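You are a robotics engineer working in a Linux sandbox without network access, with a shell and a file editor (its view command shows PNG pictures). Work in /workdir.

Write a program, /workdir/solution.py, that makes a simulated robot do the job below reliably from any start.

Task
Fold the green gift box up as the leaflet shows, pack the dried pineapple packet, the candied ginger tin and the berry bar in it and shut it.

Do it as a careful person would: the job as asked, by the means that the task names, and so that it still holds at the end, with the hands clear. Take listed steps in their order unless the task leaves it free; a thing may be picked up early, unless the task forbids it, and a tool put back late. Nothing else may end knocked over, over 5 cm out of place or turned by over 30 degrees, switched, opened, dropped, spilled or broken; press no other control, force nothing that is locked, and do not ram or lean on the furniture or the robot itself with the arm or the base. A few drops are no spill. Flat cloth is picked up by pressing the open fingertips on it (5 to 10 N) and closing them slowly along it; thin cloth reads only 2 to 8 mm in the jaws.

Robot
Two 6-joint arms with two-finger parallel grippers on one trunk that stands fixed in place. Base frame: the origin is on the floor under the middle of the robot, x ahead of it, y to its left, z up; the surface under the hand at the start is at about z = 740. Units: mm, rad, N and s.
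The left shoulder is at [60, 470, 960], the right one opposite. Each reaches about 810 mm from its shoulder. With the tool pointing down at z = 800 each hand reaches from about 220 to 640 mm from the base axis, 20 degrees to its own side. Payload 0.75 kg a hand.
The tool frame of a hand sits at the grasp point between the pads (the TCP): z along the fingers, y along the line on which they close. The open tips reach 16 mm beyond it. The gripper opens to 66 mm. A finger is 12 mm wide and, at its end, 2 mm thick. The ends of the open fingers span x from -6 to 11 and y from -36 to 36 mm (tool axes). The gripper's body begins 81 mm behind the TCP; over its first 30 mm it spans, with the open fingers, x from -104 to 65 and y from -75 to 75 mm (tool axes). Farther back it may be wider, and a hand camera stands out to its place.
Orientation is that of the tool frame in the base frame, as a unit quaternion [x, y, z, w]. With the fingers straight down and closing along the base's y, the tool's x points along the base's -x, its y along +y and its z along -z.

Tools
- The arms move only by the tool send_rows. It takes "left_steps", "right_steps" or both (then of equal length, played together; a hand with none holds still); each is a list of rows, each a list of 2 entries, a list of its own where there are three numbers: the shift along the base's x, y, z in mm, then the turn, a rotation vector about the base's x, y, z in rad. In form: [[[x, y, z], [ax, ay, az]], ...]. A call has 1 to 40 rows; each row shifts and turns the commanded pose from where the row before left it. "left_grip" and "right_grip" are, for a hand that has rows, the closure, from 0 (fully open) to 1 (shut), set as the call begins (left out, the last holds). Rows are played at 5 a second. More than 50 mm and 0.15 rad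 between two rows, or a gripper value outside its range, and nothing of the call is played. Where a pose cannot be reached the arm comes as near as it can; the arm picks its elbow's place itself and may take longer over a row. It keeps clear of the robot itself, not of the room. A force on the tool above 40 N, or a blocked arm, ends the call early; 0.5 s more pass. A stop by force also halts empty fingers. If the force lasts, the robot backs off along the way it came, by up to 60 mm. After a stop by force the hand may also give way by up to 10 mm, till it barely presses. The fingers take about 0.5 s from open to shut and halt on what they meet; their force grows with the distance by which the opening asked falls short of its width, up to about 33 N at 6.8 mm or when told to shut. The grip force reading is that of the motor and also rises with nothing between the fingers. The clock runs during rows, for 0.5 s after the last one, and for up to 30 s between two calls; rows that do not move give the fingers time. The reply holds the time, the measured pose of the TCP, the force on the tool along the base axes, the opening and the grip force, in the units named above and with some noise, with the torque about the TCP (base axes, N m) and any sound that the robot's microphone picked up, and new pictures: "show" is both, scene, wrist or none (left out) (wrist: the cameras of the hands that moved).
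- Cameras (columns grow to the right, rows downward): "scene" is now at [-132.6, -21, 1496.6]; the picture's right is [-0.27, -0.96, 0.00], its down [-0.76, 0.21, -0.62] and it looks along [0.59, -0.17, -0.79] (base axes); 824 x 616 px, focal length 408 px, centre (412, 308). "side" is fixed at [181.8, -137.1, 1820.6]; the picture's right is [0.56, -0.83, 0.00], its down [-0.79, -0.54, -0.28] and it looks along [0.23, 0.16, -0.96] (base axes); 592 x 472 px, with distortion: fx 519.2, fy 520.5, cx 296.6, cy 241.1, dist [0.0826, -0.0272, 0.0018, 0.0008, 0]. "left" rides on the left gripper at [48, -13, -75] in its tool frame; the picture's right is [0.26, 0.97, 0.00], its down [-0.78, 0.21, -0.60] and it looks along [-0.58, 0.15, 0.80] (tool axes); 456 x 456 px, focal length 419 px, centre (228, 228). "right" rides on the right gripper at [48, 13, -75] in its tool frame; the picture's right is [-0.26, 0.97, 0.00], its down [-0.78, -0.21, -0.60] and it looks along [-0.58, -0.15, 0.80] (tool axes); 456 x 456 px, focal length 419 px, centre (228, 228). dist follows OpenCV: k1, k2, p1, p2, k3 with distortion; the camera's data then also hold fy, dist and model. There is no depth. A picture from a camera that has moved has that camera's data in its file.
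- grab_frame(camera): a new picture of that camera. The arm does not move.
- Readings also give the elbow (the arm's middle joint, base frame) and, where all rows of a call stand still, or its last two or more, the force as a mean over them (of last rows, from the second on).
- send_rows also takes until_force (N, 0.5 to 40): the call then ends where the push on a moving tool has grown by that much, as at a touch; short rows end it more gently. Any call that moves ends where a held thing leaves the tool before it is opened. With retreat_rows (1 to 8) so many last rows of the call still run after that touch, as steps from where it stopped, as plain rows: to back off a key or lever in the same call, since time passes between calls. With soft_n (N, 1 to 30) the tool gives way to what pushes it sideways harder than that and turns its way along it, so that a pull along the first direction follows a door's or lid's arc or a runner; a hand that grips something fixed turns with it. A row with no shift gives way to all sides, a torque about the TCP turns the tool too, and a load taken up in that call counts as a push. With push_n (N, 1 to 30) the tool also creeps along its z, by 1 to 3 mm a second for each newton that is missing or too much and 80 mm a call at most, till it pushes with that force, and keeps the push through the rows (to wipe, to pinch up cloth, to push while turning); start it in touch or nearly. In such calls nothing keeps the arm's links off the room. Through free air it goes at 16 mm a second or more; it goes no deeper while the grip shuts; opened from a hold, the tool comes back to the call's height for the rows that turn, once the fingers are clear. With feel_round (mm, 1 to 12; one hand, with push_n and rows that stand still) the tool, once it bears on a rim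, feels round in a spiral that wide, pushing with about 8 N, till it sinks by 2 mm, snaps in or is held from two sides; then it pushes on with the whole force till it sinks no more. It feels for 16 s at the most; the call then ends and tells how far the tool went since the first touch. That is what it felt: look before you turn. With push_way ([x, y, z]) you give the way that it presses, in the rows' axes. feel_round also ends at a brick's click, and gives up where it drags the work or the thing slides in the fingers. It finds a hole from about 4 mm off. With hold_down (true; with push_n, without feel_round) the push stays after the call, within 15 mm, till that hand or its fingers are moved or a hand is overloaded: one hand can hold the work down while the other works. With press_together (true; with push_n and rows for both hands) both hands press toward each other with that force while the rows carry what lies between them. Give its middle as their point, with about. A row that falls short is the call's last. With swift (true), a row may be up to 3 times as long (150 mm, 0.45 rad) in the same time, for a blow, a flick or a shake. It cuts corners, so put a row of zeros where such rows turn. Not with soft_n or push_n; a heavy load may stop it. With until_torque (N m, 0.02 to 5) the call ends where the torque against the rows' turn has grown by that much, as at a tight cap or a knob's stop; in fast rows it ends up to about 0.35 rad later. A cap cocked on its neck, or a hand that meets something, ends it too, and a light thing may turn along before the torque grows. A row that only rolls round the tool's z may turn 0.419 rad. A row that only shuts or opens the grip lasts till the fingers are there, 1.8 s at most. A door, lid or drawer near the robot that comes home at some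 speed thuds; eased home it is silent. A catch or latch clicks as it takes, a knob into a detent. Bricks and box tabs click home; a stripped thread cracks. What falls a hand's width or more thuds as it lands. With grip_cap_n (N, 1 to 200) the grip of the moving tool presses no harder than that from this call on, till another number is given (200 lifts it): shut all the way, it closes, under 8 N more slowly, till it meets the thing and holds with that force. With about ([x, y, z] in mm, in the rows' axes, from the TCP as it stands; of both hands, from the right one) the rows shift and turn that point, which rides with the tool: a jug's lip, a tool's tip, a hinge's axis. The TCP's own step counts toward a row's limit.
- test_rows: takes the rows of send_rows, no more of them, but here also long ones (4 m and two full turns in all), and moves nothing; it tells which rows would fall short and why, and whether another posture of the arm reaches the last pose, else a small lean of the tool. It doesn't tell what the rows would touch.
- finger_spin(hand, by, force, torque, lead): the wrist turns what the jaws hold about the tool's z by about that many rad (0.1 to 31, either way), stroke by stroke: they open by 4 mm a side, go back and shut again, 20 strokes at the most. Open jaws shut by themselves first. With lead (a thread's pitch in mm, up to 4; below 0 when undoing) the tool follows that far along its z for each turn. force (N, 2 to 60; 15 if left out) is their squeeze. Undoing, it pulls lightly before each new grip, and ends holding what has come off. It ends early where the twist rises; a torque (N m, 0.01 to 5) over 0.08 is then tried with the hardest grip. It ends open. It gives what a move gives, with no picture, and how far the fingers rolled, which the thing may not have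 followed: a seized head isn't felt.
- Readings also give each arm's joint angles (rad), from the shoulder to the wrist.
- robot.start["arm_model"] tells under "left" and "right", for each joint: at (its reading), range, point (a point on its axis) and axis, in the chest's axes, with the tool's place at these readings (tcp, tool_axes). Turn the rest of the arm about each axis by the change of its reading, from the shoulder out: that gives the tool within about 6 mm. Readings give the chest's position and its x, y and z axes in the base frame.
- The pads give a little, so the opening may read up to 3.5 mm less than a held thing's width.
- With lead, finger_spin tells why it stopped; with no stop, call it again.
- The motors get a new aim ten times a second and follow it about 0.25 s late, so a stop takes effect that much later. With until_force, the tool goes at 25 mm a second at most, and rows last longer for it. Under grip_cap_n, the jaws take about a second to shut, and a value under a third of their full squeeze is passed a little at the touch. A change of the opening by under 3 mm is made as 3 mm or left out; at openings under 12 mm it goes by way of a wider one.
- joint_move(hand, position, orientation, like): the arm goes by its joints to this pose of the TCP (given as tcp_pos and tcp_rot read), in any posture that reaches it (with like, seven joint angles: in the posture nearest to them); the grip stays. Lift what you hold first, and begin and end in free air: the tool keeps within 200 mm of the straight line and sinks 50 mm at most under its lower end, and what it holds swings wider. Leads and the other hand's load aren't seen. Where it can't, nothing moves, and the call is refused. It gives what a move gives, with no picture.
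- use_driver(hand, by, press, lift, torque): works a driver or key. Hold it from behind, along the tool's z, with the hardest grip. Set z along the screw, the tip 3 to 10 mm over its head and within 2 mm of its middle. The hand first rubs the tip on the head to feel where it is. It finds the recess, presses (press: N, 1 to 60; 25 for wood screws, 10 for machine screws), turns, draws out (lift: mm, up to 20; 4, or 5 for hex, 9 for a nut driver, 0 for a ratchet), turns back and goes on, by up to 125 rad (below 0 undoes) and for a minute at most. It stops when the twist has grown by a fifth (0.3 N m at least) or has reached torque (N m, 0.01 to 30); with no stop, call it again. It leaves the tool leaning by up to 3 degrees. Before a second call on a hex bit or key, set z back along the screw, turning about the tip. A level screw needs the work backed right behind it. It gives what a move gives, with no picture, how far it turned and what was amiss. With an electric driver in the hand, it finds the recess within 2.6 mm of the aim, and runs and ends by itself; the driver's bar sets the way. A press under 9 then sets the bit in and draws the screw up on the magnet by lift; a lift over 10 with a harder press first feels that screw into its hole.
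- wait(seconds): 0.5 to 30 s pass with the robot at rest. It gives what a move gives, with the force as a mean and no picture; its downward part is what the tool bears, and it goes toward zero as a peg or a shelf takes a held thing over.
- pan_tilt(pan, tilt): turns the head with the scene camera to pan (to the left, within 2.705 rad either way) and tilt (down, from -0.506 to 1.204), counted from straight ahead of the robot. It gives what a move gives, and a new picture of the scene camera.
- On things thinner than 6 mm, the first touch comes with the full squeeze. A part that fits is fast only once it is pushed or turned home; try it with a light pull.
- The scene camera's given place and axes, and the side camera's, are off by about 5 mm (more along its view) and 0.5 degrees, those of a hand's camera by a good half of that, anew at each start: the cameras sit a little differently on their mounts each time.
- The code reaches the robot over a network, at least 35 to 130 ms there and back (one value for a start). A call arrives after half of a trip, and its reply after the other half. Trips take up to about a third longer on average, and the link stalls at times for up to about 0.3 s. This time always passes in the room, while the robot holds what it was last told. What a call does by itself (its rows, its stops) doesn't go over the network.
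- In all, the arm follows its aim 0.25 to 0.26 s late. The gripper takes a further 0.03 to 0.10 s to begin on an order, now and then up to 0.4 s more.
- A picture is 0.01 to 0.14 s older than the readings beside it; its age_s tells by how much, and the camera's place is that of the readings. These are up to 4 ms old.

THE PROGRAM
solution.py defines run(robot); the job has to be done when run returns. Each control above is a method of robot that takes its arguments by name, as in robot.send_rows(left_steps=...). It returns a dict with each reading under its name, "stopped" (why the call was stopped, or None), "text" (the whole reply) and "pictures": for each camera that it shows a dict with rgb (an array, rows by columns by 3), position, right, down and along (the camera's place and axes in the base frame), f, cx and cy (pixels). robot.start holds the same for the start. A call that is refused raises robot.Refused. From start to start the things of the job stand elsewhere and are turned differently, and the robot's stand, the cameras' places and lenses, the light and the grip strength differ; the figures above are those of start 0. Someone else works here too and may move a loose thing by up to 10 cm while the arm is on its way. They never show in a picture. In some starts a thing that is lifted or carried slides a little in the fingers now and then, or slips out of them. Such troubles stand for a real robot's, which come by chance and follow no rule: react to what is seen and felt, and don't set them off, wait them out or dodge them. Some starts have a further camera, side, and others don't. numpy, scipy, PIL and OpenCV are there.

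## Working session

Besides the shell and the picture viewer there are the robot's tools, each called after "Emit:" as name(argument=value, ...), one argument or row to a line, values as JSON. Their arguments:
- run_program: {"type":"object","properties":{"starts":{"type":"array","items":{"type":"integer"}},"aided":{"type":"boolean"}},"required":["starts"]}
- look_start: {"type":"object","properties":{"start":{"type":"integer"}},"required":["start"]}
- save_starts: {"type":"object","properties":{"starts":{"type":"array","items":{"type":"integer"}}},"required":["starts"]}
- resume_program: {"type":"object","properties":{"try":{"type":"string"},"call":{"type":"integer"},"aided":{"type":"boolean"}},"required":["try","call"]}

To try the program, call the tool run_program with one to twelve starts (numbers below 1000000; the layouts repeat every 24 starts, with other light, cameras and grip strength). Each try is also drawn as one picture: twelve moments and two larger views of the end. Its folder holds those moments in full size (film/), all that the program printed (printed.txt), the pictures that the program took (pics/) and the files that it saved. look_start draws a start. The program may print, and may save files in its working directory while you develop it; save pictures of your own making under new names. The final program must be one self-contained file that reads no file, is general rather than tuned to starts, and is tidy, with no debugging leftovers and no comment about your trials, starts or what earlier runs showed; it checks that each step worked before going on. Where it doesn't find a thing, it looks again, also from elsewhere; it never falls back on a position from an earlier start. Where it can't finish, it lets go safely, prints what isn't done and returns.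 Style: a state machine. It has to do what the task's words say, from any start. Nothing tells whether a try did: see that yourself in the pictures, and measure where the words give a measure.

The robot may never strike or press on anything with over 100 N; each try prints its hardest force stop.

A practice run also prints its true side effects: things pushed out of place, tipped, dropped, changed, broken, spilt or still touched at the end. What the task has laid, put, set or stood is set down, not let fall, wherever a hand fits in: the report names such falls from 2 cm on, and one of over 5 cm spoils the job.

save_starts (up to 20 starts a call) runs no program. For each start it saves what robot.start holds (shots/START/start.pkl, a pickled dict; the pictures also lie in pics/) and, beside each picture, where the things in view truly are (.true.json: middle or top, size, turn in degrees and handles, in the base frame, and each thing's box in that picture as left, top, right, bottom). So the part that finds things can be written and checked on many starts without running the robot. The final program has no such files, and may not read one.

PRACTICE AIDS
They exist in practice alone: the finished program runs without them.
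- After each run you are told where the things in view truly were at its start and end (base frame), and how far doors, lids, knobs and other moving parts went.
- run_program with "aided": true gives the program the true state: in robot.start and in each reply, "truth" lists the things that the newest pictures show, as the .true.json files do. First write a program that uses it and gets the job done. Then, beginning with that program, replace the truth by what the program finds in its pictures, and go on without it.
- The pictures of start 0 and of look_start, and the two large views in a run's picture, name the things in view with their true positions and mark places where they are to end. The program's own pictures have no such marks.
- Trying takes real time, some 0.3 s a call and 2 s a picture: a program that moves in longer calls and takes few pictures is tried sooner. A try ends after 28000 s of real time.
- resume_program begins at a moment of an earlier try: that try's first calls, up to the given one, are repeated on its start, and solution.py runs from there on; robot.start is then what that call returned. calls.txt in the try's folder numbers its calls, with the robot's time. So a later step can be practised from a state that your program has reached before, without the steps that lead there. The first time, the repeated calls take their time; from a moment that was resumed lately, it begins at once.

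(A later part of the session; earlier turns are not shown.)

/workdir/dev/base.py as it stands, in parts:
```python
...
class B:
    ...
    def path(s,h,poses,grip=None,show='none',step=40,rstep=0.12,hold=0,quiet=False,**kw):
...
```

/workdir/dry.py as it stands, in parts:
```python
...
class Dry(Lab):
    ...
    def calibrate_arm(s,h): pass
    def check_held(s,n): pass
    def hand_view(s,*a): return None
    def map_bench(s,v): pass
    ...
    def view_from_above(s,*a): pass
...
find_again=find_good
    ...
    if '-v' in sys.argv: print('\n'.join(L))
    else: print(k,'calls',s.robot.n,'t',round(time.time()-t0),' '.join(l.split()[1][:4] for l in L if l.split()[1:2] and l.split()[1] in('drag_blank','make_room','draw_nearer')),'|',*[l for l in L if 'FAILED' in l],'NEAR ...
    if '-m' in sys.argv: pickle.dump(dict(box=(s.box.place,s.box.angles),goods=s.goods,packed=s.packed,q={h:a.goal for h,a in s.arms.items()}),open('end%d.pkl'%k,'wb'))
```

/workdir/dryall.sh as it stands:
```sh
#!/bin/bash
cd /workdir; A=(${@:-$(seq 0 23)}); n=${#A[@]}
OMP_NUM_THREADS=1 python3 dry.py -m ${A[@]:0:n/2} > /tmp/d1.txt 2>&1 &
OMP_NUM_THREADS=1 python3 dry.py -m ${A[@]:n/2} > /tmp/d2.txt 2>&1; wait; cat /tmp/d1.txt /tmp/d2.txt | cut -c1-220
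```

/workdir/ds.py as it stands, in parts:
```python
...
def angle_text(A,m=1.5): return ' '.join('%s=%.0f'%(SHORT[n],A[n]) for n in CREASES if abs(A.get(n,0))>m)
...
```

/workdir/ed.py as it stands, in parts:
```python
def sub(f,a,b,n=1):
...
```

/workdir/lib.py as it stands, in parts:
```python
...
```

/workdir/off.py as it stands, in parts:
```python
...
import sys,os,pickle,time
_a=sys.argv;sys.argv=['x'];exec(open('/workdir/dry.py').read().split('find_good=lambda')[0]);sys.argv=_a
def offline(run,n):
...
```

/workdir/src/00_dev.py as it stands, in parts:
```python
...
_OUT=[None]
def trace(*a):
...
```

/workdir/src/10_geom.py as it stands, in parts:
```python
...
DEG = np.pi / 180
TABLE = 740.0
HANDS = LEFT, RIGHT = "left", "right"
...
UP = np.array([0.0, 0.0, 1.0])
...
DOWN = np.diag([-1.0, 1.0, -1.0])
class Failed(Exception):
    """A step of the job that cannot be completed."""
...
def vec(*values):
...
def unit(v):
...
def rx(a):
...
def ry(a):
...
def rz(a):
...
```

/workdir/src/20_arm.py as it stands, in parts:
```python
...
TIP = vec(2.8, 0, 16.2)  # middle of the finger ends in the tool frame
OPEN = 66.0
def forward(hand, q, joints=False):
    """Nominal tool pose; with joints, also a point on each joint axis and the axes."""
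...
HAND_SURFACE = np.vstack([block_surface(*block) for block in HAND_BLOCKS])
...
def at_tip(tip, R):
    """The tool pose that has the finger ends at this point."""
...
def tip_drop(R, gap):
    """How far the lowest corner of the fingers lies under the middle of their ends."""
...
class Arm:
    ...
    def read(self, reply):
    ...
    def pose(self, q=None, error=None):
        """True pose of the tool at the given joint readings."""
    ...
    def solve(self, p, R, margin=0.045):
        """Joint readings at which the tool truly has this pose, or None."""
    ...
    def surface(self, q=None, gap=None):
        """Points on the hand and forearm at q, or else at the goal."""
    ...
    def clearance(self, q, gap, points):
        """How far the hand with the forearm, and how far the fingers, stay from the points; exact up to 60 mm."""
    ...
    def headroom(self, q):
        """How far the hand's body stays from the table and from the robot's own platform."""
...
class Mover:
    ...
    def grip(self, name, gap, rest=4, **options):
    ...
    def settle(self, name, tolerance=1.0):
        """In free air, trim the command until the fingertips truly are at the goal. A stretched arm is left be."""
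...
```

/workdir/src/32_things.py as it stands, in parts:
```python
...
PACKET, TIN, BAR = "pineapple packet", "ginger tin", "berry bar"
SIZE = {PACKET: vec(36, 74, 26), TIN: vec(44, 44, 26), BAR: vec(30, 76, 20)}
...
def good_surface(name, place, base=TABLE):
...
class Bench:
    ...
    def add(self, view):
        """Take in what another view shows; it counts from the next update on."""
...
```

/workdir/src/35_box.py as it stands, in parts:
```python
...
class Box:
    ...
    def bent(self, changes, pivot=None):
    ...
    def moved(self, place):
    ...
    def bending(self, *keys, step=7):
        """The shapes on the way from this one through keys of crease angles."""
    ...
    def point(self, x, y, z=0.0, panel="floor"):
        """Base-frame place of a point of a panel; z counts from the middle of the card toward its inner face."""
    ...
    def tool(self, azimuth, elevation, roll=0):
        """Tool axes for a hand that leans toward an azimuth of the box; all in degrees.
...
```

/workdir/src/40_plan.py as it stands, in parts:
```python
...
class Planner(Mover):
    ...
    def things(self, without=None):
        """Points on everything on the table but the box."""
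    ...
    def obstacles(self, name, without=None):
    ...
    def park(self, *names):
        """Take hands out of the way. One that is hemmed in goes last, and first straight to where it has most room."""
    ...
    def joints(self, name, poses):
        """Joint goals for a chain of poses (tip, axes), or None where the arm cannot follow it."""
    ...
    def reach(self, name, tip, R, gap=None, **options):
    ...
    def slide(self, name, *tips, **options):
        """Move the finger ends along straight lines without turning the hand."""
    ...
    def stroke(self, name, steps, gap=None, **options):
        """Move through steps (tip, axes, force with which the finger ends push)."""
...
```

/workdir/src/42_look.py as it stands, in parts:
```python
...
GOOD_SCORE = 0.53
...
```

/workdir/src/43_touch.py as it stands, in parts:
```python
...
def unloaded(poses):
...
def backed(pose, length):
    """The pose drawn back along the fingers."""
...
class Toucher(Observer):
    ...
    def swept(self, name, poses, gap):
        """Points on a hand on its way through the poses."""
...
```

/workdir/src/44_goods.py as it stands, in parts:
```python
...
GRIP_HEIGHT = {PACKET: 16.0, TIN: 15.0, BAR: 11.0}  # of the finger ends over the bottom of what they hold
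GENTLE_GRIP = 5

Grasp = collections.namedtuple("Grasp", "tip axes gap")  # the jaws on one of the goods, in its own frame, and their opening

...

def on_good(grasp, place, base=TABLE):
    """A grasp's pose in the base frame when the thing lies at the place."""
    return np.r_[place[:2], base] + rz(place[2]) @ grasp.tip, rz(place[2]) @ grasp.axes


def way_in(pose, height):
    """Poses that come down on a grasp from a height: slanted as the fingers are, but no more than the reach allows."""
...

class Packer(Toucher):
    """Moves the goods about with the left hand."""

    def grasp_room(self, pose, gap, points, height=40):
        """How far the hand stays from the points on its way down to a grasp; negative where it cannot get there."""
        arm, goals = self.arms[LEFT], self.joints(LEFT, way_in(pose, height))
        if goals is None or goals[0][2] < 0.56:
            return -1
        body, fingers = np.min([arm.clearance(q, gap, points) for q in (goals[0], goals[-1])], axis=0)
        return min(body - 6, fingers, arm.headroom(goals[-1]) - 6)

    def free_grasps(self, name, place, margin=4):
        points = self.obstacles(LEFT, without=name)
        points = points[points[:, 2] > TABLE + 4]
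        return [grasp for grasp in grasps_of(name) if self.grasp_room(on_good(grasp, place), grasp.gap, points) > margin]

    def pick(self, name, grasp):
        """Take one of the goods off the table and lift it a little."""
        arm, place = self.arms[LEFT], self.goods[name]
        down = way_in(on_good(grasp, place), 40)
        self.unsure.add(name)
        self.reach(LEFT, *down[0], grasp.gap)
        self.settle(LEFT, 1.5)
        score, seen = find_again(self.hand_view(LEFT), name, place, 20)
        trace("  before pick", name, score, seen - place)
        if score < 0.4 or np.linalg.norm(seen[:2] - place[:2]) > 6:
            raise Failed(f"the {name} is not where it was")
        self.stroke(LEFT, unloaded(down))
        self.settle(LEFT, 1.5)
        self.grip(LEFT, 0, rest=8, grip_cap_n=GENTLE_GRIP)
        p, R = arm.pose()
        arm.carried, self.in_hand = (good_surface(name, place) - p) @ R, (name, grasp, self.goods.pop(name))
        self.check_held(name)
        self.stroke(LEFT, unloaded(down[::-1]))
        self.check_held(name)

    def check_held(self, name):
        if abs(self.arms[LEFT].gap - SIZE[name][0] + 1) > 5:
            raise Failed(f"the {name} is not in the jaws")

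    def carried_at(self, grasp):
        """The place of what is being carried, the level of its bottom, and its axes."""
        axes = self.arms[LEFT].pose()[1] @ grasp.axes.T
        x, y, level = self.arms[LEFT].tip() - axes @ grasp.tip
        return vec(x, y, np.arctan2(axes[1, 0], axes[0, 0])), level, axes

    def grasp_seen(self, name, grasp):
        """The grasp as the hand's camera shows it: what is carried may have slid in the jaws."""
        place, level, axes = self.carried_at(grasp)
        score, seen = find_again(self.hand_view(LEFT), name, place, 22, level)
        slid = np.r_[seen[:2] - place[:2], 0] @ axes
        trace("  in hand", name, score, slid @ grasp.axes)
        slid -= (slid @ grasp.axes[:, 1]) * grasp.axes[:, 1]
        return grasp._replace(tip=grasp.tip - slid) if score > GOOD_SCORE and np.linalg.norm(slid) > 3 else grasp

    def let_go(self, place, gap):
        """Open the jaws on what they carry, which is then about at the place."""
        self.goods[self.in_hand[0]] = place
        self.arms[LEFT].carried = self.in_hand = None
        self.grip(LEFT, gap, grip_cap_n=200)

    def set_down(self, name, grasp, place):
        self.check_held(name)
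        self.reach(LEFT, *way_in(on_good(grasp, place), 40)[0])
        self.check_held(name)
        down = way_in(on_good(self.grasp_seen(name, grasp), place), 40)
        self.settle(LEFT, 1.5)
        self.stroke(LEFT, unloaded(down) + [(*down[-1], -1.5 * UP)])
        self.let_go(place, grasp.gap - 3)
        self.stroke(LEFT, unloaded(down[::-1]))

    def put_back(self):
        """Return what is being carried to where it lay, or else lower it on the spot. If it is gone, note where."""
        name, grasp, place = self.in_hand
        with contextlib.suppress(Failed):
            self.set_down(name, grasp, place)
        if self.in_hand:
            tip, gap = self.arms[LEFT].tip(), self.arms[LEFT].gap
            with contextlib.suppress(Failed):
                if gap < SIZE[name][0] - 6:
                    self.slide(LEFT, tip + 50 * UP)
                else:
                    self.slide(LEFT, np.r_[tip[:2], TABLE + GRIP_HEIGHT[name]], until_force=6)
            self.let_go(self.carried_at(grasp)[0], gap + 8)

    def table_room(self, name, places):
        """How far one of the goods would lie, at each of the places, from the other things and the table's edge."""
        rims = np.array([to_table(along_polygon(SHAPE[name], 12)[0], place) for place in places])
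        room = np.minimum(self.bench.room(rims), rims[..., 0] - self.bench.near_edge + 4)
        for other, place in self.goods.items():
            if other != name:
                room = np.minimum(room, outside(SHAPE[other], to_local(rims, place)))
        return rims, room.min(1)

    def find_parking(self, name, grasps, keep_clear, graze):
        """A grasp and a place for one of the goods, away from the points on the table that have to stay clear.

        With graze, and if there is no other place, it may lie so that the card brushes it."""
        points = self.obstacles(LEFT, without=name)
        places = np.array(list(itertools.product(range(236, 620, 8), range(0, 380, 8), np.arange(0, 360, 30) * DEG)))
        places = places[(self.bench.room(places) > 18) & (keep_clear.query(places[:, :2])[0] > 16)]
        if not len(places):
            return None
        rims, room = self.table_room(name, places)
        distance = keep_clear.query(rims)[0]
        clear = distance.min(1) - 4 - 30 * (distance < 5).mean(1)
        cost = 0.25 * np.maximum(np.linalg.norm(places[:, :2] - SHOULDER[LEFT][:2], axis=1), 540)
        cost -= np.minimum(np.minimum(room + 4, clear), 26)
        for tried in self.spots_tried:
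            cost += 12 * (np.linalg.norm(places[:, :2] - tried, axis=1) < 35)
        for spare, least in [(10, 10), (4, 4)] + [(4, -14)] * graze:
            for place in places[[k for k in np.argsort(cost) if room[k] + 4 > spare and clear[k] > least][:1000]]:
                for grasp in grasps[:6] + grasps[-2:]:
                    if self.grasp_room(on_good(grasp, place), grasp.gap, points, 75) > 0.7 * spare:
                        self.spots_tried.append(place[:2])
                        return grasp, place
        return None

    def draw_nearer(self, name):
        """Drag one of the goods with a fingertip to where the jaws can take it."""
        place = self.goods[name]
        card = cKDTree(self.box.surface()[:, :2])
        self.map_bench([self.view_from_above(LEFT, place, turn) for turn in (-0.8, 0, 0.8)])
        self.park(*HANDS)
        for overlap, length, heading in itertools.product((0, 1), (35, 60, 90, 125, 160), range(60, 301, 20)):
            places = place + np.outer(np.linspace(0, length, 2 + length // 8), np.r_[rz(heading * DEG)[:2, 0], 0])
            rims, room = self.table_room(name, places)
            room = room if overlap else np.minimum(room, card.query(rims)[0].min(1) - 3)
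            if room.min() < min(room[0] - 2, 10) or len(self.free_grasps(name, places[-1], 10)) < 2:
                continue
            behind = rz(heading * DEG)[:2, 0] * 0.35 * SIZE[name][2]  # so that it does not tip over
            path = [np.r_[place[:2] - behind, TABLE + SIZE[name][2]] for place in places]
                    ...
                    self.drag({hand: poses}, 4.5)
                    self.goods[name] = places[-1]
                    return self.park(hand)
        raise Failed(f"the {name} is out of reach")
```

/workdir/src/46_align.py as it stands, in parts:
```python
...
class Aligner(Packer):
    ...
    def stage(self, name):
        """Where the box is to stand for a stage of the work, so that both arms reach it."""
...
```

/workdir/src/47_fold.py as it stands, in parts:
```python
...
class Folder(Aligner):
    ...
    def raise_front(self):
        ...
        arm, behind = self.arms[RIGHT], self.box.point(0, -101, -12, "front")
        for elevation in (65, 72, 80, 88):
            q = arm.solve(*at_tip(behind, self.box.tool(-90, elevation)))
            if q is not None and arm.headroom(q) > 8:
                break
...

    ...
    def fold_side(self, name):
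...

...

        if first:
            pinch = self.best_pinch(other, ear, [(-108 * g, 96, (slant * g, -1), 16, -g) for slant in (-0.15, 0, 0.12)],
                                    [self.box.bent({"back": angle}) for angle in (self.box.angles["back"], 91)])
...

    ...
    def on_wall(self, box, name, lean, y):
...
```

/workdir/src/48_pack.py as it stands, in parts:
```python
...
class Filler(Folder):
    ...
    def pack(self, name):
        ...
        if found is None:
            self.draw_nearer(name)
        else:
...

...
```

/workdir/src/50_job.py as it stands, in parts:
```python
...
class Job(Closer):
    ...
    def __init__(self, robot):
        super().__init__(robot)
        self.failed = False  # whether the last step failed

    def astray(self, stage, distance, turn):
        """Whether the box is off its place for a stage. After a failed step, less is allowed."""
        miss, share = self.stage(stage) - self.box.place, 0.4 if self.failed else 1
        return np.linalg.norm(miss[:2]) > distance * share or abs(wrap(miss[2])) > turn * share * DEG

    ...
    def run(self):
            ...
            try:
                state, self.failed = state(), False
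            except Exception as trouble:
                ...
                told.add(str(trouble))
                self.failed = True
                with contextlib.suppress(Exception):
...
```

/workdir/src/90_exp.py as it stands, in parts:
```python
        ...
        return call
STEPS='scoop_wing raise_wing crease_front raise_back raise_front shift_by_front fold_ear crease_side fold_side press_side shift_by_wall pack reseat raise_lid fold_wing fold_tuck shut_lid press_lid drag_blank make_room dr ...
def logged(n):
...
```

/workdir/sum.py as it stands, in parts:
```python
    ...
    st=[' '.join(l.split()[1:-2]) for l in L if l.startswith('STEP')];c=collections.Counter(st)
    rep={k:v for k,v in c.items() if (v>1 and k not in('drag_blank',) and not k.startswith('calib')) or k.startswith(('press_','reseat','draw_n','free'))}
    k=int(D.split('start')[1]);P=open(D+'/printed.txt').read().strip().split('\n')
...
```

```bash
cd /workdir; cat > /tmp/t1.py <<'E'
exec(open('/workdir/off.py').read())
def nom(arm,q):
    p,R=forward(arm.name,q);body=HAND_SURFACE@R.T+p;n=np.vstack([body,p+R@TIP])
    return (np.maximum(n[:,0]-165,n[:,2]-842)-22*np.r_[HAND_SURFACE[:,0]<-60,0]).min()
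for D in sorted(glob.glob('/workdir/runs/0[89]*_start*'))[-26:]:
    run=os.path.basename(D)
    for l in open(D+'/out.txt'):
        if l.startswith('STEP raise_front'):
            try: s=offline(run,int(l.split()[-1]))
            except Exception as e: continue
            arm=s.arms[RIGHT];b=s.box.point(0,-101,-12,'front');o=[]
            for e in (65,72,80):
                q=arm.solve(*at_tip(b,s.box.tool(-90,e)));o.append('%d/%d'%(arm.headroom(q),nom(arm,q)))
            print(run,s.box.place[0].round(),round(s.box.angles['front']),o,arm.error[6:9].round())
E
python3 /tmp/t1.py
```

```text
089_start25 394.0 30 ['7/7', '18/19', '33/34'] [10. -5.  0.]
089_start26 392.0 31 ['2/1', '15/13', '28/28'] [15.  8.  0.]
089_start28 393.0 30 ['6/6', '17/18', '32/34'] [ 9. -4. -2.]
089_start29 380.0 31 ['7/8', '18/19', '34/34'] [-4.  6. -1.]
089_start30 377.0 30 ['4/4', '16/17', '29/30'] [-2.  4. -2.]
089_start31 382.0 30 ['2/0', '14/12', '27/24'] [  5. -14.   0.]
089_start32 386.0 30 ['5/3', '16/15', '31/30'] [ 5.  6. -1.]
089_start34 384.0 30 ['10/6', '21/18', '36/33'] [ -3. -11.  -1.]
089_start35 369.0 31 ['16/13', '28/23', '43/37'] [-23.  -2.  -2.]
089_start37 382.0 30 ['1/0', '12/12', '26/26'] [ 8. -1. -0.]
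089_start38 389.0 30 ['3/0', '16/12', '28/27'] [ 10. -12.  -1.]
089_start46 392.0 30 ['10/12', '22/22', '37/37'] [ 5. -5.  1.]
090_start36 397.0 29 ['5/6', '17/18', '32/33'] [14.  1. -1.]
090_start39 373.0 30 ['-2/-3', '8/7', '21/20'] [ 3.  3. -1.]
090_start41 389.0 30 ['8/4', '19/16', '34/32'] [ 4.  2. -1.]
090_start43 379.0 31 ['8/11', '20/21', '35/35'] [ -5. -13.  -1.]
090_start44 388.0 30 ['7/4', '19/16', '34/31'] [ 3. -3. -1.]
090_start45 386.0 30 ['8/5', '20/18', '35/33'] [ 1. -0. -0.]
090_start47 378.0 31 ['9/6', '21/18', '36/33'] [-7. -5. -1.]
090_start47 376.0 31 ['8/5', '20/18', '35/32'] [-7. -5. -1.]
090_start52 388.0 30 ['6/8', '18/20', '33/35'] [ 5. -8. -0.]
090_start53 385.0 30 ['11/8', '22/19', '37/34'] [-3. -3. -1.]
090_start56 386.0 30 ['13/13', '24/24', '39/39'] [-3. -7. -0.]
090_start70 396.0 30 ['13/10', '24/21', '39/36'] [ 6. -4. -1.]
```

```bash
cd /workdir; cp -r src /tmp/src_090; python3 - <<'E'
exec(open('/workdir/ed.py').read())
s=open('src/44_goods.py').read()
i=s.index('Grasp = collections');j=s.index('def on_good')
s=s[:i]+'''# A hand's jaws on one of the goods: their ends and axes in its own frame, and their opening
Grasp = collections.namedtuple("Grasp", "hand tip axes gap")


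def square_grasps(name):
    """The grasps with which one of the goods can be packed, the widest and most upright first."""
    turns = range(0, 360, 15) if name == TIN else (90, 270)
    return [Grasp(LEFT, UP * GRIP_HEIGHT[name], rz(turn * DEG) @ ry(lean * DEG) @ DOWN, SIZE[name][0] + play)
            for play, leans in ((18, (0, 12, -12, 24, -24, 35, -35)), (9, (0, 15, -15))) for lean in leans for turn in turns]


def far_grasps(name):
    """Grasps that reach farther: by either hand, off the middle, or with one jaw higher than the other."""
    turns, tilts, shifts = (range(0, 360, 20), [0], [0]) if name == TIN else ((90, 270), (0, 12, -12, 22, -22), (0, 16, -16))
    grasps, gap = [], SIZE[name][0] + 18
    for tilt, shift, lean, turn, hand in sorted(itertools.product(tilts, shifts, (0, 15, -15, 30, -30, 42, -42), turns, HANDS),
                                                key=lambda option: np.abs(option[:3]) @ (4, 1, 1)):
        axes = rz(turn * DEG) @ ry(lean * DEG) @ rx(tilt * DEG) @ DOWN
        grasps.append(Grasp(hand, vec(0, shift, max(GRIP_HEIGHT[name] - 2, tip_drop(axes, gap) + 1)), axes, gap))
    return grasps


'''+s[j:]
i=s.index('class Packer');j=s.index('    def table_room')
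s=s[:i]+'''class Packer(Toucher):
    """Moves the goods about."""

    def grasp_room(self, grasp, place, points, height=40):
        """How far the hand stays from the points on its way down to a grasp; negative where it cannot get there."""
        arm, goals = self.arms[grasp.hand], self.joints(grasp.hand, way_in(on_good(grasp, place), height))
        if goals is None or goals[0][2] < 0.56:
            return -1
        body, fingers = np.min([arm.clearance(q, grasp.gap, points) for q in (goals[0], goals[-1])], axis=0)
        return min(body - 6, fingers, arm.headroom(goals[-1]) - 6)

    def free_grasps(self, name, place, margin=4, grasps=None):
        """Those of the grasps, or else of the square ones, that have room round one of the goods at the place."""
        points = {hand: own[own[:, 2] > TABLE + 4] for hand in HANDS for own in [self.obstacles(hand, without=name)]}
        return [grasp for grasp in grasps or square_grasps(name) if self.grasp_room(grasp, place, points[grasp.hand]) > margin]

    def pick(self, name, grasp):
        """Take one of the goods off the table and lift it a little."""
        hand, place = grasp.hand, self.goods[name]
        down = way_in(on_good(grasp, place), 40)
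        self.unsure.add(name)
        self.reach(hand, *down[0], grasp.gap)
        self.settle(hand, 1.5)
        score, seen = find_again(self.hand_view(hand), name, place, 20)
        trace("  before pick", name, hand, score, seen - place, grasp.tip, np.round(grasp.axes[2], 2))
        if score < 0.4 or np.linalg.norm(seen[:2] - place[:2]) > 6:
            raise Failed(f"the {name} is not where it was")
        self.stroke(hand, unloaded(down))
        self.settle(hand, 1.5)
        self.grip(hand, 0, rest=8, grip_cap_n=GENTLE_GRIP)
        p, R = self.arms[hand].pose()
        self.arms[hand].carried, self.in_hand = (good_surface(name, place) - p) @ R, (name, grasp, self.goods.pop(name))
        self.check_held()
        self.stroke(hand, unloaded(down[::-1]))
        self.check_held()

    def check_held(self):
        name, grasp, _ = self.in_hand
        if not -6 < self.arms[grasp.hand].gap - SIZE[name][0] < 7:
            raise Failed(f"the {name} is not in the jaws")

    def carried_at(self, grasp):
        """The place of what is being carried, the level of its bottom, and its axes."""
        axes = self.arms[grasp.hand].pose()[1] @ grasp.axes.T
        x, y, level = self.arms[grasp.hand].tip() - axes @ grasp.tip
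        return vec(x, y, np.arctan2(axes[1, 0], axes[0, 0])), level, axes

    def grasp_seen(self, name, grasp):
        """The grasp as the hand's camera shows it: what is carried may have slid in the jaws."""
        place, level, axes = self.carried_at(grasp)
        score, seen = find_again(self.hand_view(grasp.hand), name, place, 22, level)
        slid = np.r_[seen[:2] - place[:2], 0] @ axes
        trace("  in hand", name, score, slid @ grasp.axes, self.arms[grasp.hand].gap)
        along = unit(np.cross(grasp.axes[:, 1], UP))
        return grasp._replace(tip=grasp.tip - (slid @ along) * along) if score > GOOD_SCORE and abs(slid @ along) > 3 else grasp

    def let_go(self, place, gap):
        """Open the jaws on what they carry, which is then about at the place."""
        name, grasp, _ = self.in_hand
        self.goods[name] = place
        self.arms[grasp.hand].carried = self.in_hand = None
        self.grip(grasp.hand, gap, grip_cap_n=200)

    def set_down(self, name, grasp, place):
        self.check_held()
        self.reach(grasp.hand, *way_in(on_good(grasp, place), 40)[0])
        self.check_held()
        down = way_in(on_good(self.grasp_seen(name, grasp), place), 40)
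        self.settle(grasp.hand, 1.5)
        self.stroke(grasp.hand, unloaded(down) + [(*down[-1], -1.5 * UP)])
        self.let_go(place, grasp.gap - 3)
        self.stroke(grasp.hand, unloaded(down[::-1]))

    def put_back(self):
        """Return what is being carried to where it lay, or else lower it on the spot. If it is gone, note where."""
        name, grasp, place = self.in_hand
        with contextlib.suppress(Failed):
            self.set_down(name, grasp, place)
        if self.in_hand:
            tip, gap = self.arms[grasp.hand].tip(), self.arms[grasp.hand].gap
            with contextlib.suppress(Failed):
                if gap < SIZE[name][0] - 6:
                    self.slide(grasp.hand, tip + 50 * UP)
                else:
                    self.slide(grasp.hand, np.r_[tip[:2], TABLE + grasp.tip[2]], until_force=6)
            self.let_go(self.carried_at(grasp)[0], gap + 8)

'''+s[j:]
open('src/44_goods.py','w').write(s)
sub('44','''        points = self.obstacles(LEFT, without=name)
        places = np.array(list(itertools.product(range(236, 620, 8), range(0, 380, 8), np.arange(0, 360, 30) * DEG)))''','''        points = {hand: self.obstacles(hand, without=name) for hand in HANDS}
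        places = np.array(list(itertools.product(range(236, 620, 8), range(0, 380, 8), np.arange(0, 360, 30) * DEG)))''')
sub('44','''                    if self.grasp_room(on_good(grasp, place), grasp.gap, points, 75) > 0.7 * spare:''','''                    if self.grasp_room(grasp, place, points[grasp.hand], 75) > 0.7 * spare and self.free_grasps(name, place):''')
sub('44','''    def draw_nearer(self, name):
        """Drag one of the goods with a fingertip to where the jaws can take it."""
        place = self.goods[name]
        card = cKDTree(self.box.surface()[:, :2])
        self.map_bench([self.view_from_above(LEFT, place, turn) for turn in (-0.8, 0, 0.8)])
        self.park(*HANDS)
''','''    def fetch(self, name):
        """Bring one of the goods to where it can be taken squarely: in any grasp that reaches it, or else by dragging."""
        self.map_bench(self.view_from_above(LEFT, self.goods[name], turn) for turn in (-0.8, 0, 0.8))
        self.park(*HANDS)
        card = cKDTree(self.box.surface()[:, :2])
        grasps = self.free_grasps(name, self.goods[name], 2, far_grasps(name))
        found = grasps and self.find_parking(name, grasps, card, False)
        if found:
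            trace("fetch", name, self.goods[name], found[1])
            self.pick(name, found[0])
            self.set_down(name, *found)
        else:
            self.drag_good(name, card)
        self.park(*HANDS)

    def drag_good(self, name, card):
        """Drag one of the goods with a fingertip to where the jaws can take it, if possible clear of the card's points."""
        place = self.goods[name]
''')
sub('44','''                    self.goods[name] = places[-1]
                    return self.park(hand)''','''                    self.goods[name] = places[-1]
                    return''')
sub('46','self.draw_nearer(name)','self.fetch(name)')
sub('48','self.draw_nearer(name)','self.fetch(name)')
sub('48','self.check_held(name)','self.check_held()')
sub('90','make_room draw_nearer','make_room fetch drag_good')
sub('47','for slant in (-0.15, 0, 0.12)]','for slant in (-0.15, 0, 0.12, 0.25, 0.35)]')
sub('47','for elevation in (65, 72, 80, 88):','for elevation in (72, 76, 80, 88):')
sub('47','arm.headroom(q) > 8:','arm.headroom(q) > 12:')
sub('50','''        self.failed = False  # whether the last step failed
''','''        self.failures = 0  # of steps, one after the other
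''')
sub('50','''After a failed step, less is allowed."""
        miss, share = self.stage(stage) - self.box.place, 0.4 if self.failed else 1''','''With each failed step, less is allowed."""
        miss, share = self.stage(stage) - self.box.place, 0.4 ** self.failures''')
sub('50','state, self.failed = state(), False','state, self.failures = state(), 0')
sub('50','self.failed = True','self.failures += 1')
sub('/workdir/dry.py','def check_held(s,n)','def check_held(s)')
sub('/workdir/dry.py',"'make_room','draw_nearer'","'make_room','fetch','drag_good'")
sub('/workdir/sum.py',"'draw_n'","'fetch','drag_good'")
E
grep -n "grasps_of\|draw_nearer\|\.failed" src/*.py; ./dryall.sh 2>&1 | grep -v "^Done"
```

```text
0 calls 409 t 33 drag drag drag | NEAR 2
1 calls 418 t 39 drag drag fetc | NEAR 0
2 calls 382 t 24 drag drag | NEAR 6
3 calls 386 t 27 drag fetc | NEAR 0
4 calls 409 t 29 drag drag drag drag fetc | NEAR 5
5 calls 391 t 28 drag drag fetc | NEAR 5
6 calls 432 t 38 drag drag drag drag drag | NEAR 2
7 calls 377 t 24 drag | NEAR 5
8 calls 400 t 29 drag drag drag | NEAR 5
9 calls 386 t 26 drag drag | NEAR 1
10 calls 404 t 35 drag | NEAR 2
11 calls 395 t 28 drag | NEAR 0
12 calls 382 t 25 drag drag | NEAR 5
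13 calls 386 t 31 drag | NEAR 5
14 calls 405 t 28 drag drag drag drag | NEAR 5
15 calls 404 t 35 drag fetc | NEAR 0
16 calls 418 t 34 fetc drag drag drag | NEAR 0
17 calls 400 t 30 drag drag | NEAR 0
18 calls 409 t 36 drag drag drag | NEAR 0
19 calls 377 t 25 drag | NEAR 6
20 calls 386 t 27 drag fetc | NEAR 0
21 calls 391 t 28 drag drag | NEAR 6
22 calls 409 t 35 drag drag drag fetc | NEAR 0
23 calls 391 t 30 drag drag | NEAR 0
```

```bash
cd /tmp/dry; grep -h -B3 NEAR log2.txt log5.txt | grep -E "NEAR|STEP" | head -14; for k in 1 3 4 5 15 16 20 22; do grep -A1 "^fetch" log$k.txt | tr '\n' ' ' | sed 's/before pick//' | cut -c1-230; echo; done; cat /workdir/runs/090*/out.txt | grep NEAR | awk '{print $3,$4,$5}' | sort | uniq -c
```

```text
STEP scoop_wing call 14
STEP raise_wing call 25
   NEAR 28 right {'things': 0}
   NEAR 29 right {'things': 0}
STEP crease_front call 34
   NEAR 38 right {'things': 3}
   NEAR 40 right {'things': 3}
STEP raise_back call 49
   NEAR 53 right {'things': 3}
   NEAR 55 right {'things': 0}
STEP scoop_wing call 14
STEP raise_wing call 25
   NEAR 28 right {'things': 0}
   NEAR 29 right {'things': 0}
fetch berry bar [564.   128.     5.24] [364.   128.     4.71]    berry bar left 1 [0. 0. 0.] [0. 0. 9.] [ 0.26  0.   -0.97] 

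fetch berry bar [624.   274.    -1.85] [500.   200.     4.71]    berry bar left 1 [0. 0. 0.] [  0. -16.   9.] [ 0.  0. -1.] 

fetch berry bar [529.    95.     2.36] [300.   184.     3.14]    berry bar left 1 [0. 0. 0.] [0. 0. 9.] [ 0.    0.21 -0.98] 

fetch berry bar [605.   304.     0.05] [452.   160.     5.24]    berry bar left 1 [0. 0. 0.] [0. 0. 9.] [ 0.26  0.2  -0.94] 

fetch berry bar [572.   108.    -0.51] [444.   144.     4.71]    berry bar left 1 [0. 0. 0.] [0. 0. 9.] [ 0.    0.21 -0.98] 

fetch pineapple packet [581.   -33.     2.76] [324.    40.     4.19]    pineapple packet right 1 [0. 0. 0.] [ 0.  0. 14.] [ 0.5   0.   -0.87] 

fetch berry bar [639.   116.     2.46] [500.   208.     4.19]    berry bar left 1 [0. 0. 0.] [ 0.   0.  11.7] [ 0.26  0.36 -0.9 ] 

fetch berry bar [612.   119.    -3.12] [364.   112.     2.09]    berry bar left 1 [0. 0. 0.] [ 0.    0.   10.74] [ 0.    0.37 -0.93] 

      2 left {'things': 0}
      1 right {'fixed': 3}
      3 right {'fixed': 4}
      7 right {'things': 0}
      1 right {'things': 1}
      2 right {'things': 2}
      4 right {'things': 3}
      1 right {'things': 4}
      2 right {'things': 5}
```

```bash
cd /workdir; cat > fuzz.py <<'E'
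# perturb saved states and see whether each step still finds a plan: python3 fuzz.py n run...
exec(open('/workdir/off.py').read())
import copy
N=int(sys.argv[1]);rng=np.random.default_rng(1);cnt=collections.Counter()
STAGE={'scoop_wing':'flat','raise_wing':'flat','crease_front':'flat','raise_back':'flat','raise_front':'flat','fold_ear':'walls','crease_side':'walls','fold_side':'walls','press_side':'walls','raise_lid':'lid','fold_wing':'lid','fold_tuck':'lid','shut_lid':'lid','shift_by_front':None,'shift_by_wall':None}
for run in sys.argv[2:]:
    D='/workdir/runs/'+run;ns=sorted(int(f.split('_')[-1][:-4]) for f in glob.glob(D+'/state_*'));seen=set()
    for l in open(D+'/out.txt'):
        w=l.split()
        if w[0]!='STEP' or w[1] not in STAGE or tuple(w[1:-2]) in seen or int(w[-1]) not in ns: continue
        seen.add(tuple(w[1:-2]))
        for k in range(N):
            s=offline(run,int(w[-1]));_OUT[0]=open('/dev/null','w');s.max_fails=99;b=s.box
            ang={n:a+rng.normal(0,2) for n,a in b.angles.items() if abs(a)>5 and n.split()[-1] not in('top','inner')}
            d=rng.normal(0,1,3)*(6,6,2*DEG);s.box=b.moved(b.place+d).bent(ang);b=s.box
            for h in HANDS: s.arms[h].gap=OPEN
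            cnt['all']+=1
            try: getattr(s,w[1])(*w[2:-2]);s.park(*HANDS)
            except Failed as e:
                st=STAGE[w[1]];off=np.round((b.place-s.stage(st))/(1,1,DEG)) if st else b.place.round();ok=''
                if st:
                    s=offline(run,int(w[-1]));_OUT[0]=open('/dev/null','w');s.max_fails=99;s.box=b.moved(s.stage(st))
                    try: getattr(s,w[1])(*w[2:-2]);ok='centred ok'
                    except Failed: ok='CENTRED FAILS'
                print(run,*w[1:-2],off,str(e)[:60],ok,flush=True)
print(cnt)
E
R=($(cd runs; ls -d 089_* 090_*)); export OMP_NUM_THREADS=1; timeout 560 python3 fuzz.py 2 ${R[@]:0:12} > /tmp/f1.txt 2>&1 & timeout 560 python3 fuzz.py 2 ${R[@]:12} > /tmp/f2.txt 2>&1; wait; cat /tmp/f1.txt /tmp/f2.txt | cut -c1-170
```

```text
089_start26 fold_wing right [ 7.  3. -1.] the right hand finds no way to take the right wing centred ok
089_start26 fold_wing right [4. 2. 3.] the right hand finds no way to take the right wing centred ok
089_start30 fold_wing right [ 6. 12. -3.] the right hand finds no way to take the right wing centred ok
089_start31 fold_wing right [ 5. -3.  2.] the right hand finds no way to take the right wing centred ok
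089_start34 fold_wing right [-8. -5.  2.] the right hand finds no way to take the right wing CENTRED FAILS
089_start35 fold_wing right [14. 10.  3.] the right hand finds no way to take the right wing centred ok
089_start38 fold_ear left back [ 7. -4. -3.] the left hand does not reach [463.  80. 794.] centred ok
089_start38 fold_wing right [ 4.  4. -2.] the right hand finds no way to take the right wing CENTRED FAILS
089_start46 fold_wing right [-5. -9.  0.] the right hand finds no way to take the right wing CENTRED FAILS
Counter({'all': 462})
090_start44 fold_wing right [7. 8. 3.] the right hand finds no way to take the right wing centred ok
090_start45 fold_wing right [10.  5. -1.] the right hand finds no way to take the right wing centred ok
090_start47 fold_ear left back [-5. -2. -3.] the left hand does not reach [445.  70. 793.] centred ok
090_start47 fold_wing right [-2.  4.  2.] the right hand finds no way to take the right wing centred ok
090_start52 fold_ear left back [ 5.  1. -3.] the left hand does not reach [463.  87. 793.] centred ok
090_start70 fold_ear left back [ 7. -3. -1.] the left hand does not reach [467.  76. 793.] centred ok
Counter({'all': 422})
```

```bash
cd /workdir; cat > /tmp/t1.py <<'E'
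exec(open('/workdir/off.py').read())
for run in ('089_start34','089_start38','089_start46'):
    n=int([l for l in open('/workdir/runs/%s/out.txt'%run) if l.startswith('STEP fold_wing right')][0].split()[-1])
    s=offline(run,n);name=RIGHT;arm=s.arms[name];th=s.things();g=1;wing='right wing';print(run,angle_text(s.box.angles))
    s.box=s.box.moved(s.stage('lid')).bent({'lid':-15})
    there=s.box.bending({"lid": 0}, {wing: 158});shapes=there+there[-1].bending({wing:92})
    hands=s.swept(LEFT,[s.on_wall(s.box,LEFT,45,8)],8)
    for y in (170,160):
      for pitch in (50,60,70,80):
        for flip in (1,-1):
            pinch=(107.5*g,y,(-g*np.cos(pitch*DEG),-np.sin(pitch*DEG)),0,flip)
            poses=[b.pinch(wing,*pinch) for b in shapes];P=[backed(poses[0],30)]+poses+[backed(poses[-1],34)];B=shapes[:1]+shapes+shapes[-1:]
            Q=[arm.solve(*at_tip(*p)) for p in P];bad=[i for i,q in enumerate(Q) if q is None]
            if len(bad)>8: continue
            R=np.array([(min(arm.clearance(q,10,hands))-12,min(arm.clearance(q,10,th)),arm.clearance(q,10,b.surface())[0],arm.headroom(q)+10,(q[2]-.5)*100,(q[4]-.2)*150) for q,b in zip(Q,B) if q is not None])
            print(y,pitch,flip,len(P),'bad',bad,R.min(0).round(),R.argmin(0))
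E
python3 /tmp/t1.py; grep -h "pinch right right wing" runs/090*/out.txt | cut -c1-150 | head -4
```

```text
089_start34 F=92 B=89 Lid=-10 lFE=90 lBE=90 lO=89 lT=90 lI=90 rFE=90 rBE=90 rW=51 rO=89 rT=90 rI=90
170 60 1 33 bad [17, 18, 19, 20, 21, 22, 23, 24] [  5.  61.  13. 119.   9.  48.] [17  0 17 24 17  4]
170 70 1 33 bad [17, 18, 19, 20, 21, 22, 23, 24] [ 16.  61.  14. 135.  17.  89.] [17  0 17  8 17  4]
170 80 1 33 bad [18, 19, 20, 21, 22, 23] [ 25.  61.  17. 153.  12. 131.] [18  0 18 12 18  4]
160 50 1 33 bad [17, 18, 19, 20, 21, 22, 23, 24] [-12.  61.   8.  98.   1.   8.] [14  0 17 24 17  4]
160 60 1 33 bad [17, 18, 19, 20, 21, 22, 23, 24] [  3.  61.   5. 116.  12.  44.] [14  0 17 24 17  4]
160 70 1 33 bad [18, 19, 20, 21, 22, 23] [  6.  61.   0. 134.   1.  85.] [18  0 17 26 18  4]
160 80 1 33 bad [19, 20, 21, 22] [ 21.  61.   7. 153.   3. 127.] [19  0 18 12 19  4]
089_start38 F=92 B=89 Lid=-10 lFE=90 lBE=90 lO=90 lT=90 lI=90 rFE=90 rBE=90 rW=51 rO=87 rT=90 rI=90
170 50 1 33 bad [17, 18, 19, 20, 21, 22, 23, 24] [-9. 61. 14. 98.  6. 11.] [15  0 17 24 17  4]
170 60 1 33 bad [17, 18, 19, 20, 21, 22, 23, 24] [  5.  61.  13. 112.  16.  48.] [17  0 17 21 17  4]
170 70 1 33 bad [18, 19, 20, 21, 22, 23] [  9.  61.   9. 130.   6.  88.] [18  0 18  8 18  4]
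170 80 1 33 bad [19, 20, 21, 22] [ 24.  61.  17. 146.   9. 129.] [18  0 20 24 19  4]
170 80 -1 33 bad [0, 1, 2, 3, 19, 20, 21, 22] [-12.  61.  14.  88.   6. 127.] [14  0 16  6 15  0]
160 50 1 33 bad [17, 18, 19, 20, 21, 22, 23, 24] [-12.  61.   7.  94.   8.   8.] [14  0 17 24 17  4]
160 60 1 33 bad [17, 18, 19, 20, 21, 22, 23, 24] [  3.  61.   5. 110.  18.  44.] [14  0 17 24 17  4]
160 70 1 33 bad [18, 19, 20, 21, 22, 23] [  6.  61.   0. 127.   9.  84.] [18  0 17  8 18  4]
160 80 1 33 bad [19, 20, 21, 22] [ 21.  61.   7. 145.  12. 126.] [19  0 20 12 19  4]
160 80 -1 33 bad [0, 1, 2, 3, 19, 20, 21, 22] [-12.  61.   4.  86.   9. 123.] [14  0 16 22 15  0]
089_start46 F=92 B=89 Lid=-12 lFE=90 lBE=90 lO=90 lT=90 lI=90 rFE=90 rBE=90 rW=52 rO=88 rT=90 rI=90
170 50 1 33 bad [17, 18, 19, 20, 21, 22, 23, 24] [ -8.  61.  14. 102.   1.  18.] [15  0 17 24 17  4]
170 60 1 33 bad [17, 18, 19, 20, 21, 22, 23, 24] [  5.  61.  13. 118.  11.  54.] [17  0 17 24 17  4]
170 60 -1 33 bad [17, 18, 19, 20, 21, 22, 23, 24] [-9. 61. 13. 65. 10. 52.] [17  0 17 22 17  4]
170 70 1 33 bad [17, 18, 19, 20, 21, 22, 23, 24] [ 16.  61.  14. 136.  18.  94.] [17  0 17  8 17  4]
170 70 -1 33 bad [17, 18, 19, 20, 21, 22, 23, 24] [-2. 61. 14. 80. 17. 92.] [17  0 17 11 17  4]
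170 80 1 33 bad [19, 20, 21, 22] [ 24.  61.  17. 154.   1. 135.] [18  0 18 12 19  4]
170 80 -1 33 bad [18, 19, 20, 21, 22, 23] [ -4.  61.  14.  95.  12. 133.] [18  0 18 11 18  4]
160 50 1 33 bad [17, 18, 19, 20, 21, 22, 23, 24] [-12.  61.   8.  98.   3.  15.] [14  0 17 24 17  4]
160 50 -1 33 bad [17, 18, 19, 20, 21, 22, 23, 24] [-12.  61.   8.  42.   1.  13.] [15  0 17  9 17  4]
160 60 1 33 bad [17, 18, 19, 20, 21, 22, 23, 24] [  3.  61.   5. 115.  13.  50.] [14  0 17 24 17  4]
160 60 -1 33 bad [17, 18, 19, 20, 21, 22, 23, 24] [-12.  61.   5.  60.  12.  48.] [16  0 17 24 17  4]
160 70 1 33 bad [18, 19, 20, 21, 22, 23] [  6.  61.   0. 135.   3.  90.] [18  0 17 26 18  4]
160 70 -1 33 bad [18, 19, 20, 21, 22, 23] [-12.  61.   0.  77.   0.  88.] [17  0 17 11 18  4]
160 80 1 33 bad [19, 20, 21, 22] [ 21.  61.   7. 154.   5. 132.] [19  0 18 12 19  4]
160 80 -1 33 bad [19, 20, 21, 22] [-12.  61.   4.  93.   2. 129.] [18  0 20 11 19  4]
  pinch right right wing (np.float64(0.7191226353210456), (107.5, 170, (np.float64(-6.123233995736766e-17), np.float64(-1.0)), 0, 1))
  pinch right right wing (np.float64(15.897463880031616), (107.5, 170, (np.float64(-6.123233995736766e-17), np.float64(-1.0)), 0, 1))
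  pinch right right wing (np.float64(10.839695868979316), (107.5, 170, (np.float64(-6.123233995736766e-17), np.float64(-1.0)), 0, 1))
  pinch right right wing (np.float64(10.08132932469289), (107.5, 170, (np.float64(-6.123233995736766e-17), np.float64(-1.0)), 0, 1))
```

```bash
cd /workdir && ls && wc -l src/*.py && cat mk.sh && cat ed.py
```

```text
__pycache__
dbg.py
det.sh
dev
dry.py
dryall.sh
drymap.py
ds.py
ed.py
ev.py
f.sh
fuzz.py
last.sh
lay.py
layouts.pkl
lib.py
log.sh
mk.sh
mont.py
mp.py
off.py
old_exp
pics
runs
shots
show.py
solution.py
src
src_old
start0
sum.py
t6.py
t7.py
t8.py
v
     7 src/00_dev.py
    79 src/10_geom.py
   325 src/20_arm.py
   271 src/30_flat.py
   156 src/32_things.py
   121 src/35_box.py
   221 src/37_fit.py
   137 src/40_plan.py
   163 src/42_look.py
   143 src/43_touch.py
   195 src/44_goods.py
   112 src/46_align.py
   269 src/47_fold.py
   104 src/48_pack.py
   108 src/49_lid.py
   192 src/50_job.py
   119 src/90_exp.py
  2722 total
#!/bin/bash
cd /workdir; cat src/[0-5]*.py src/90_exp.py - > solution.py; python3 -m py_compile solution.py
def sub(f,a,b,n=1):
    import glob
    f=glob.glob('/workdir/src/'+f+'*')[0] if '/' not in f else f
    s=open(f).read(); assert a in s,(f,a); open(f,'w').write(s.replace(a,b,n))
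def redef(f,name,text):
    """replace a method or function by name"""
    import glob,re
    f=glob.glob('/workdir/src/'+f+'*')[0];L=open(f).read().split('\n')
    i=next(k for k,l in enumerate(L) if re.match(r'\s*def %s\('%name,l));ind=len(L[i])-len(L[i].lstrip())
    j=next((k for k in range(i+1,len(L)) if L[k].strip() and len(L[k])-len(L[k].lstrip())<=ind),len(L))
    while not L[j-1].strip(): j-=1
    new=text.strip('\n').split('\n') if text.strip() else []
    if not new and j<len(L) and not L[j].strip(): j+=1
    open(f,'w').write('\n'.join(L[:i]+new+L[j:]))
```

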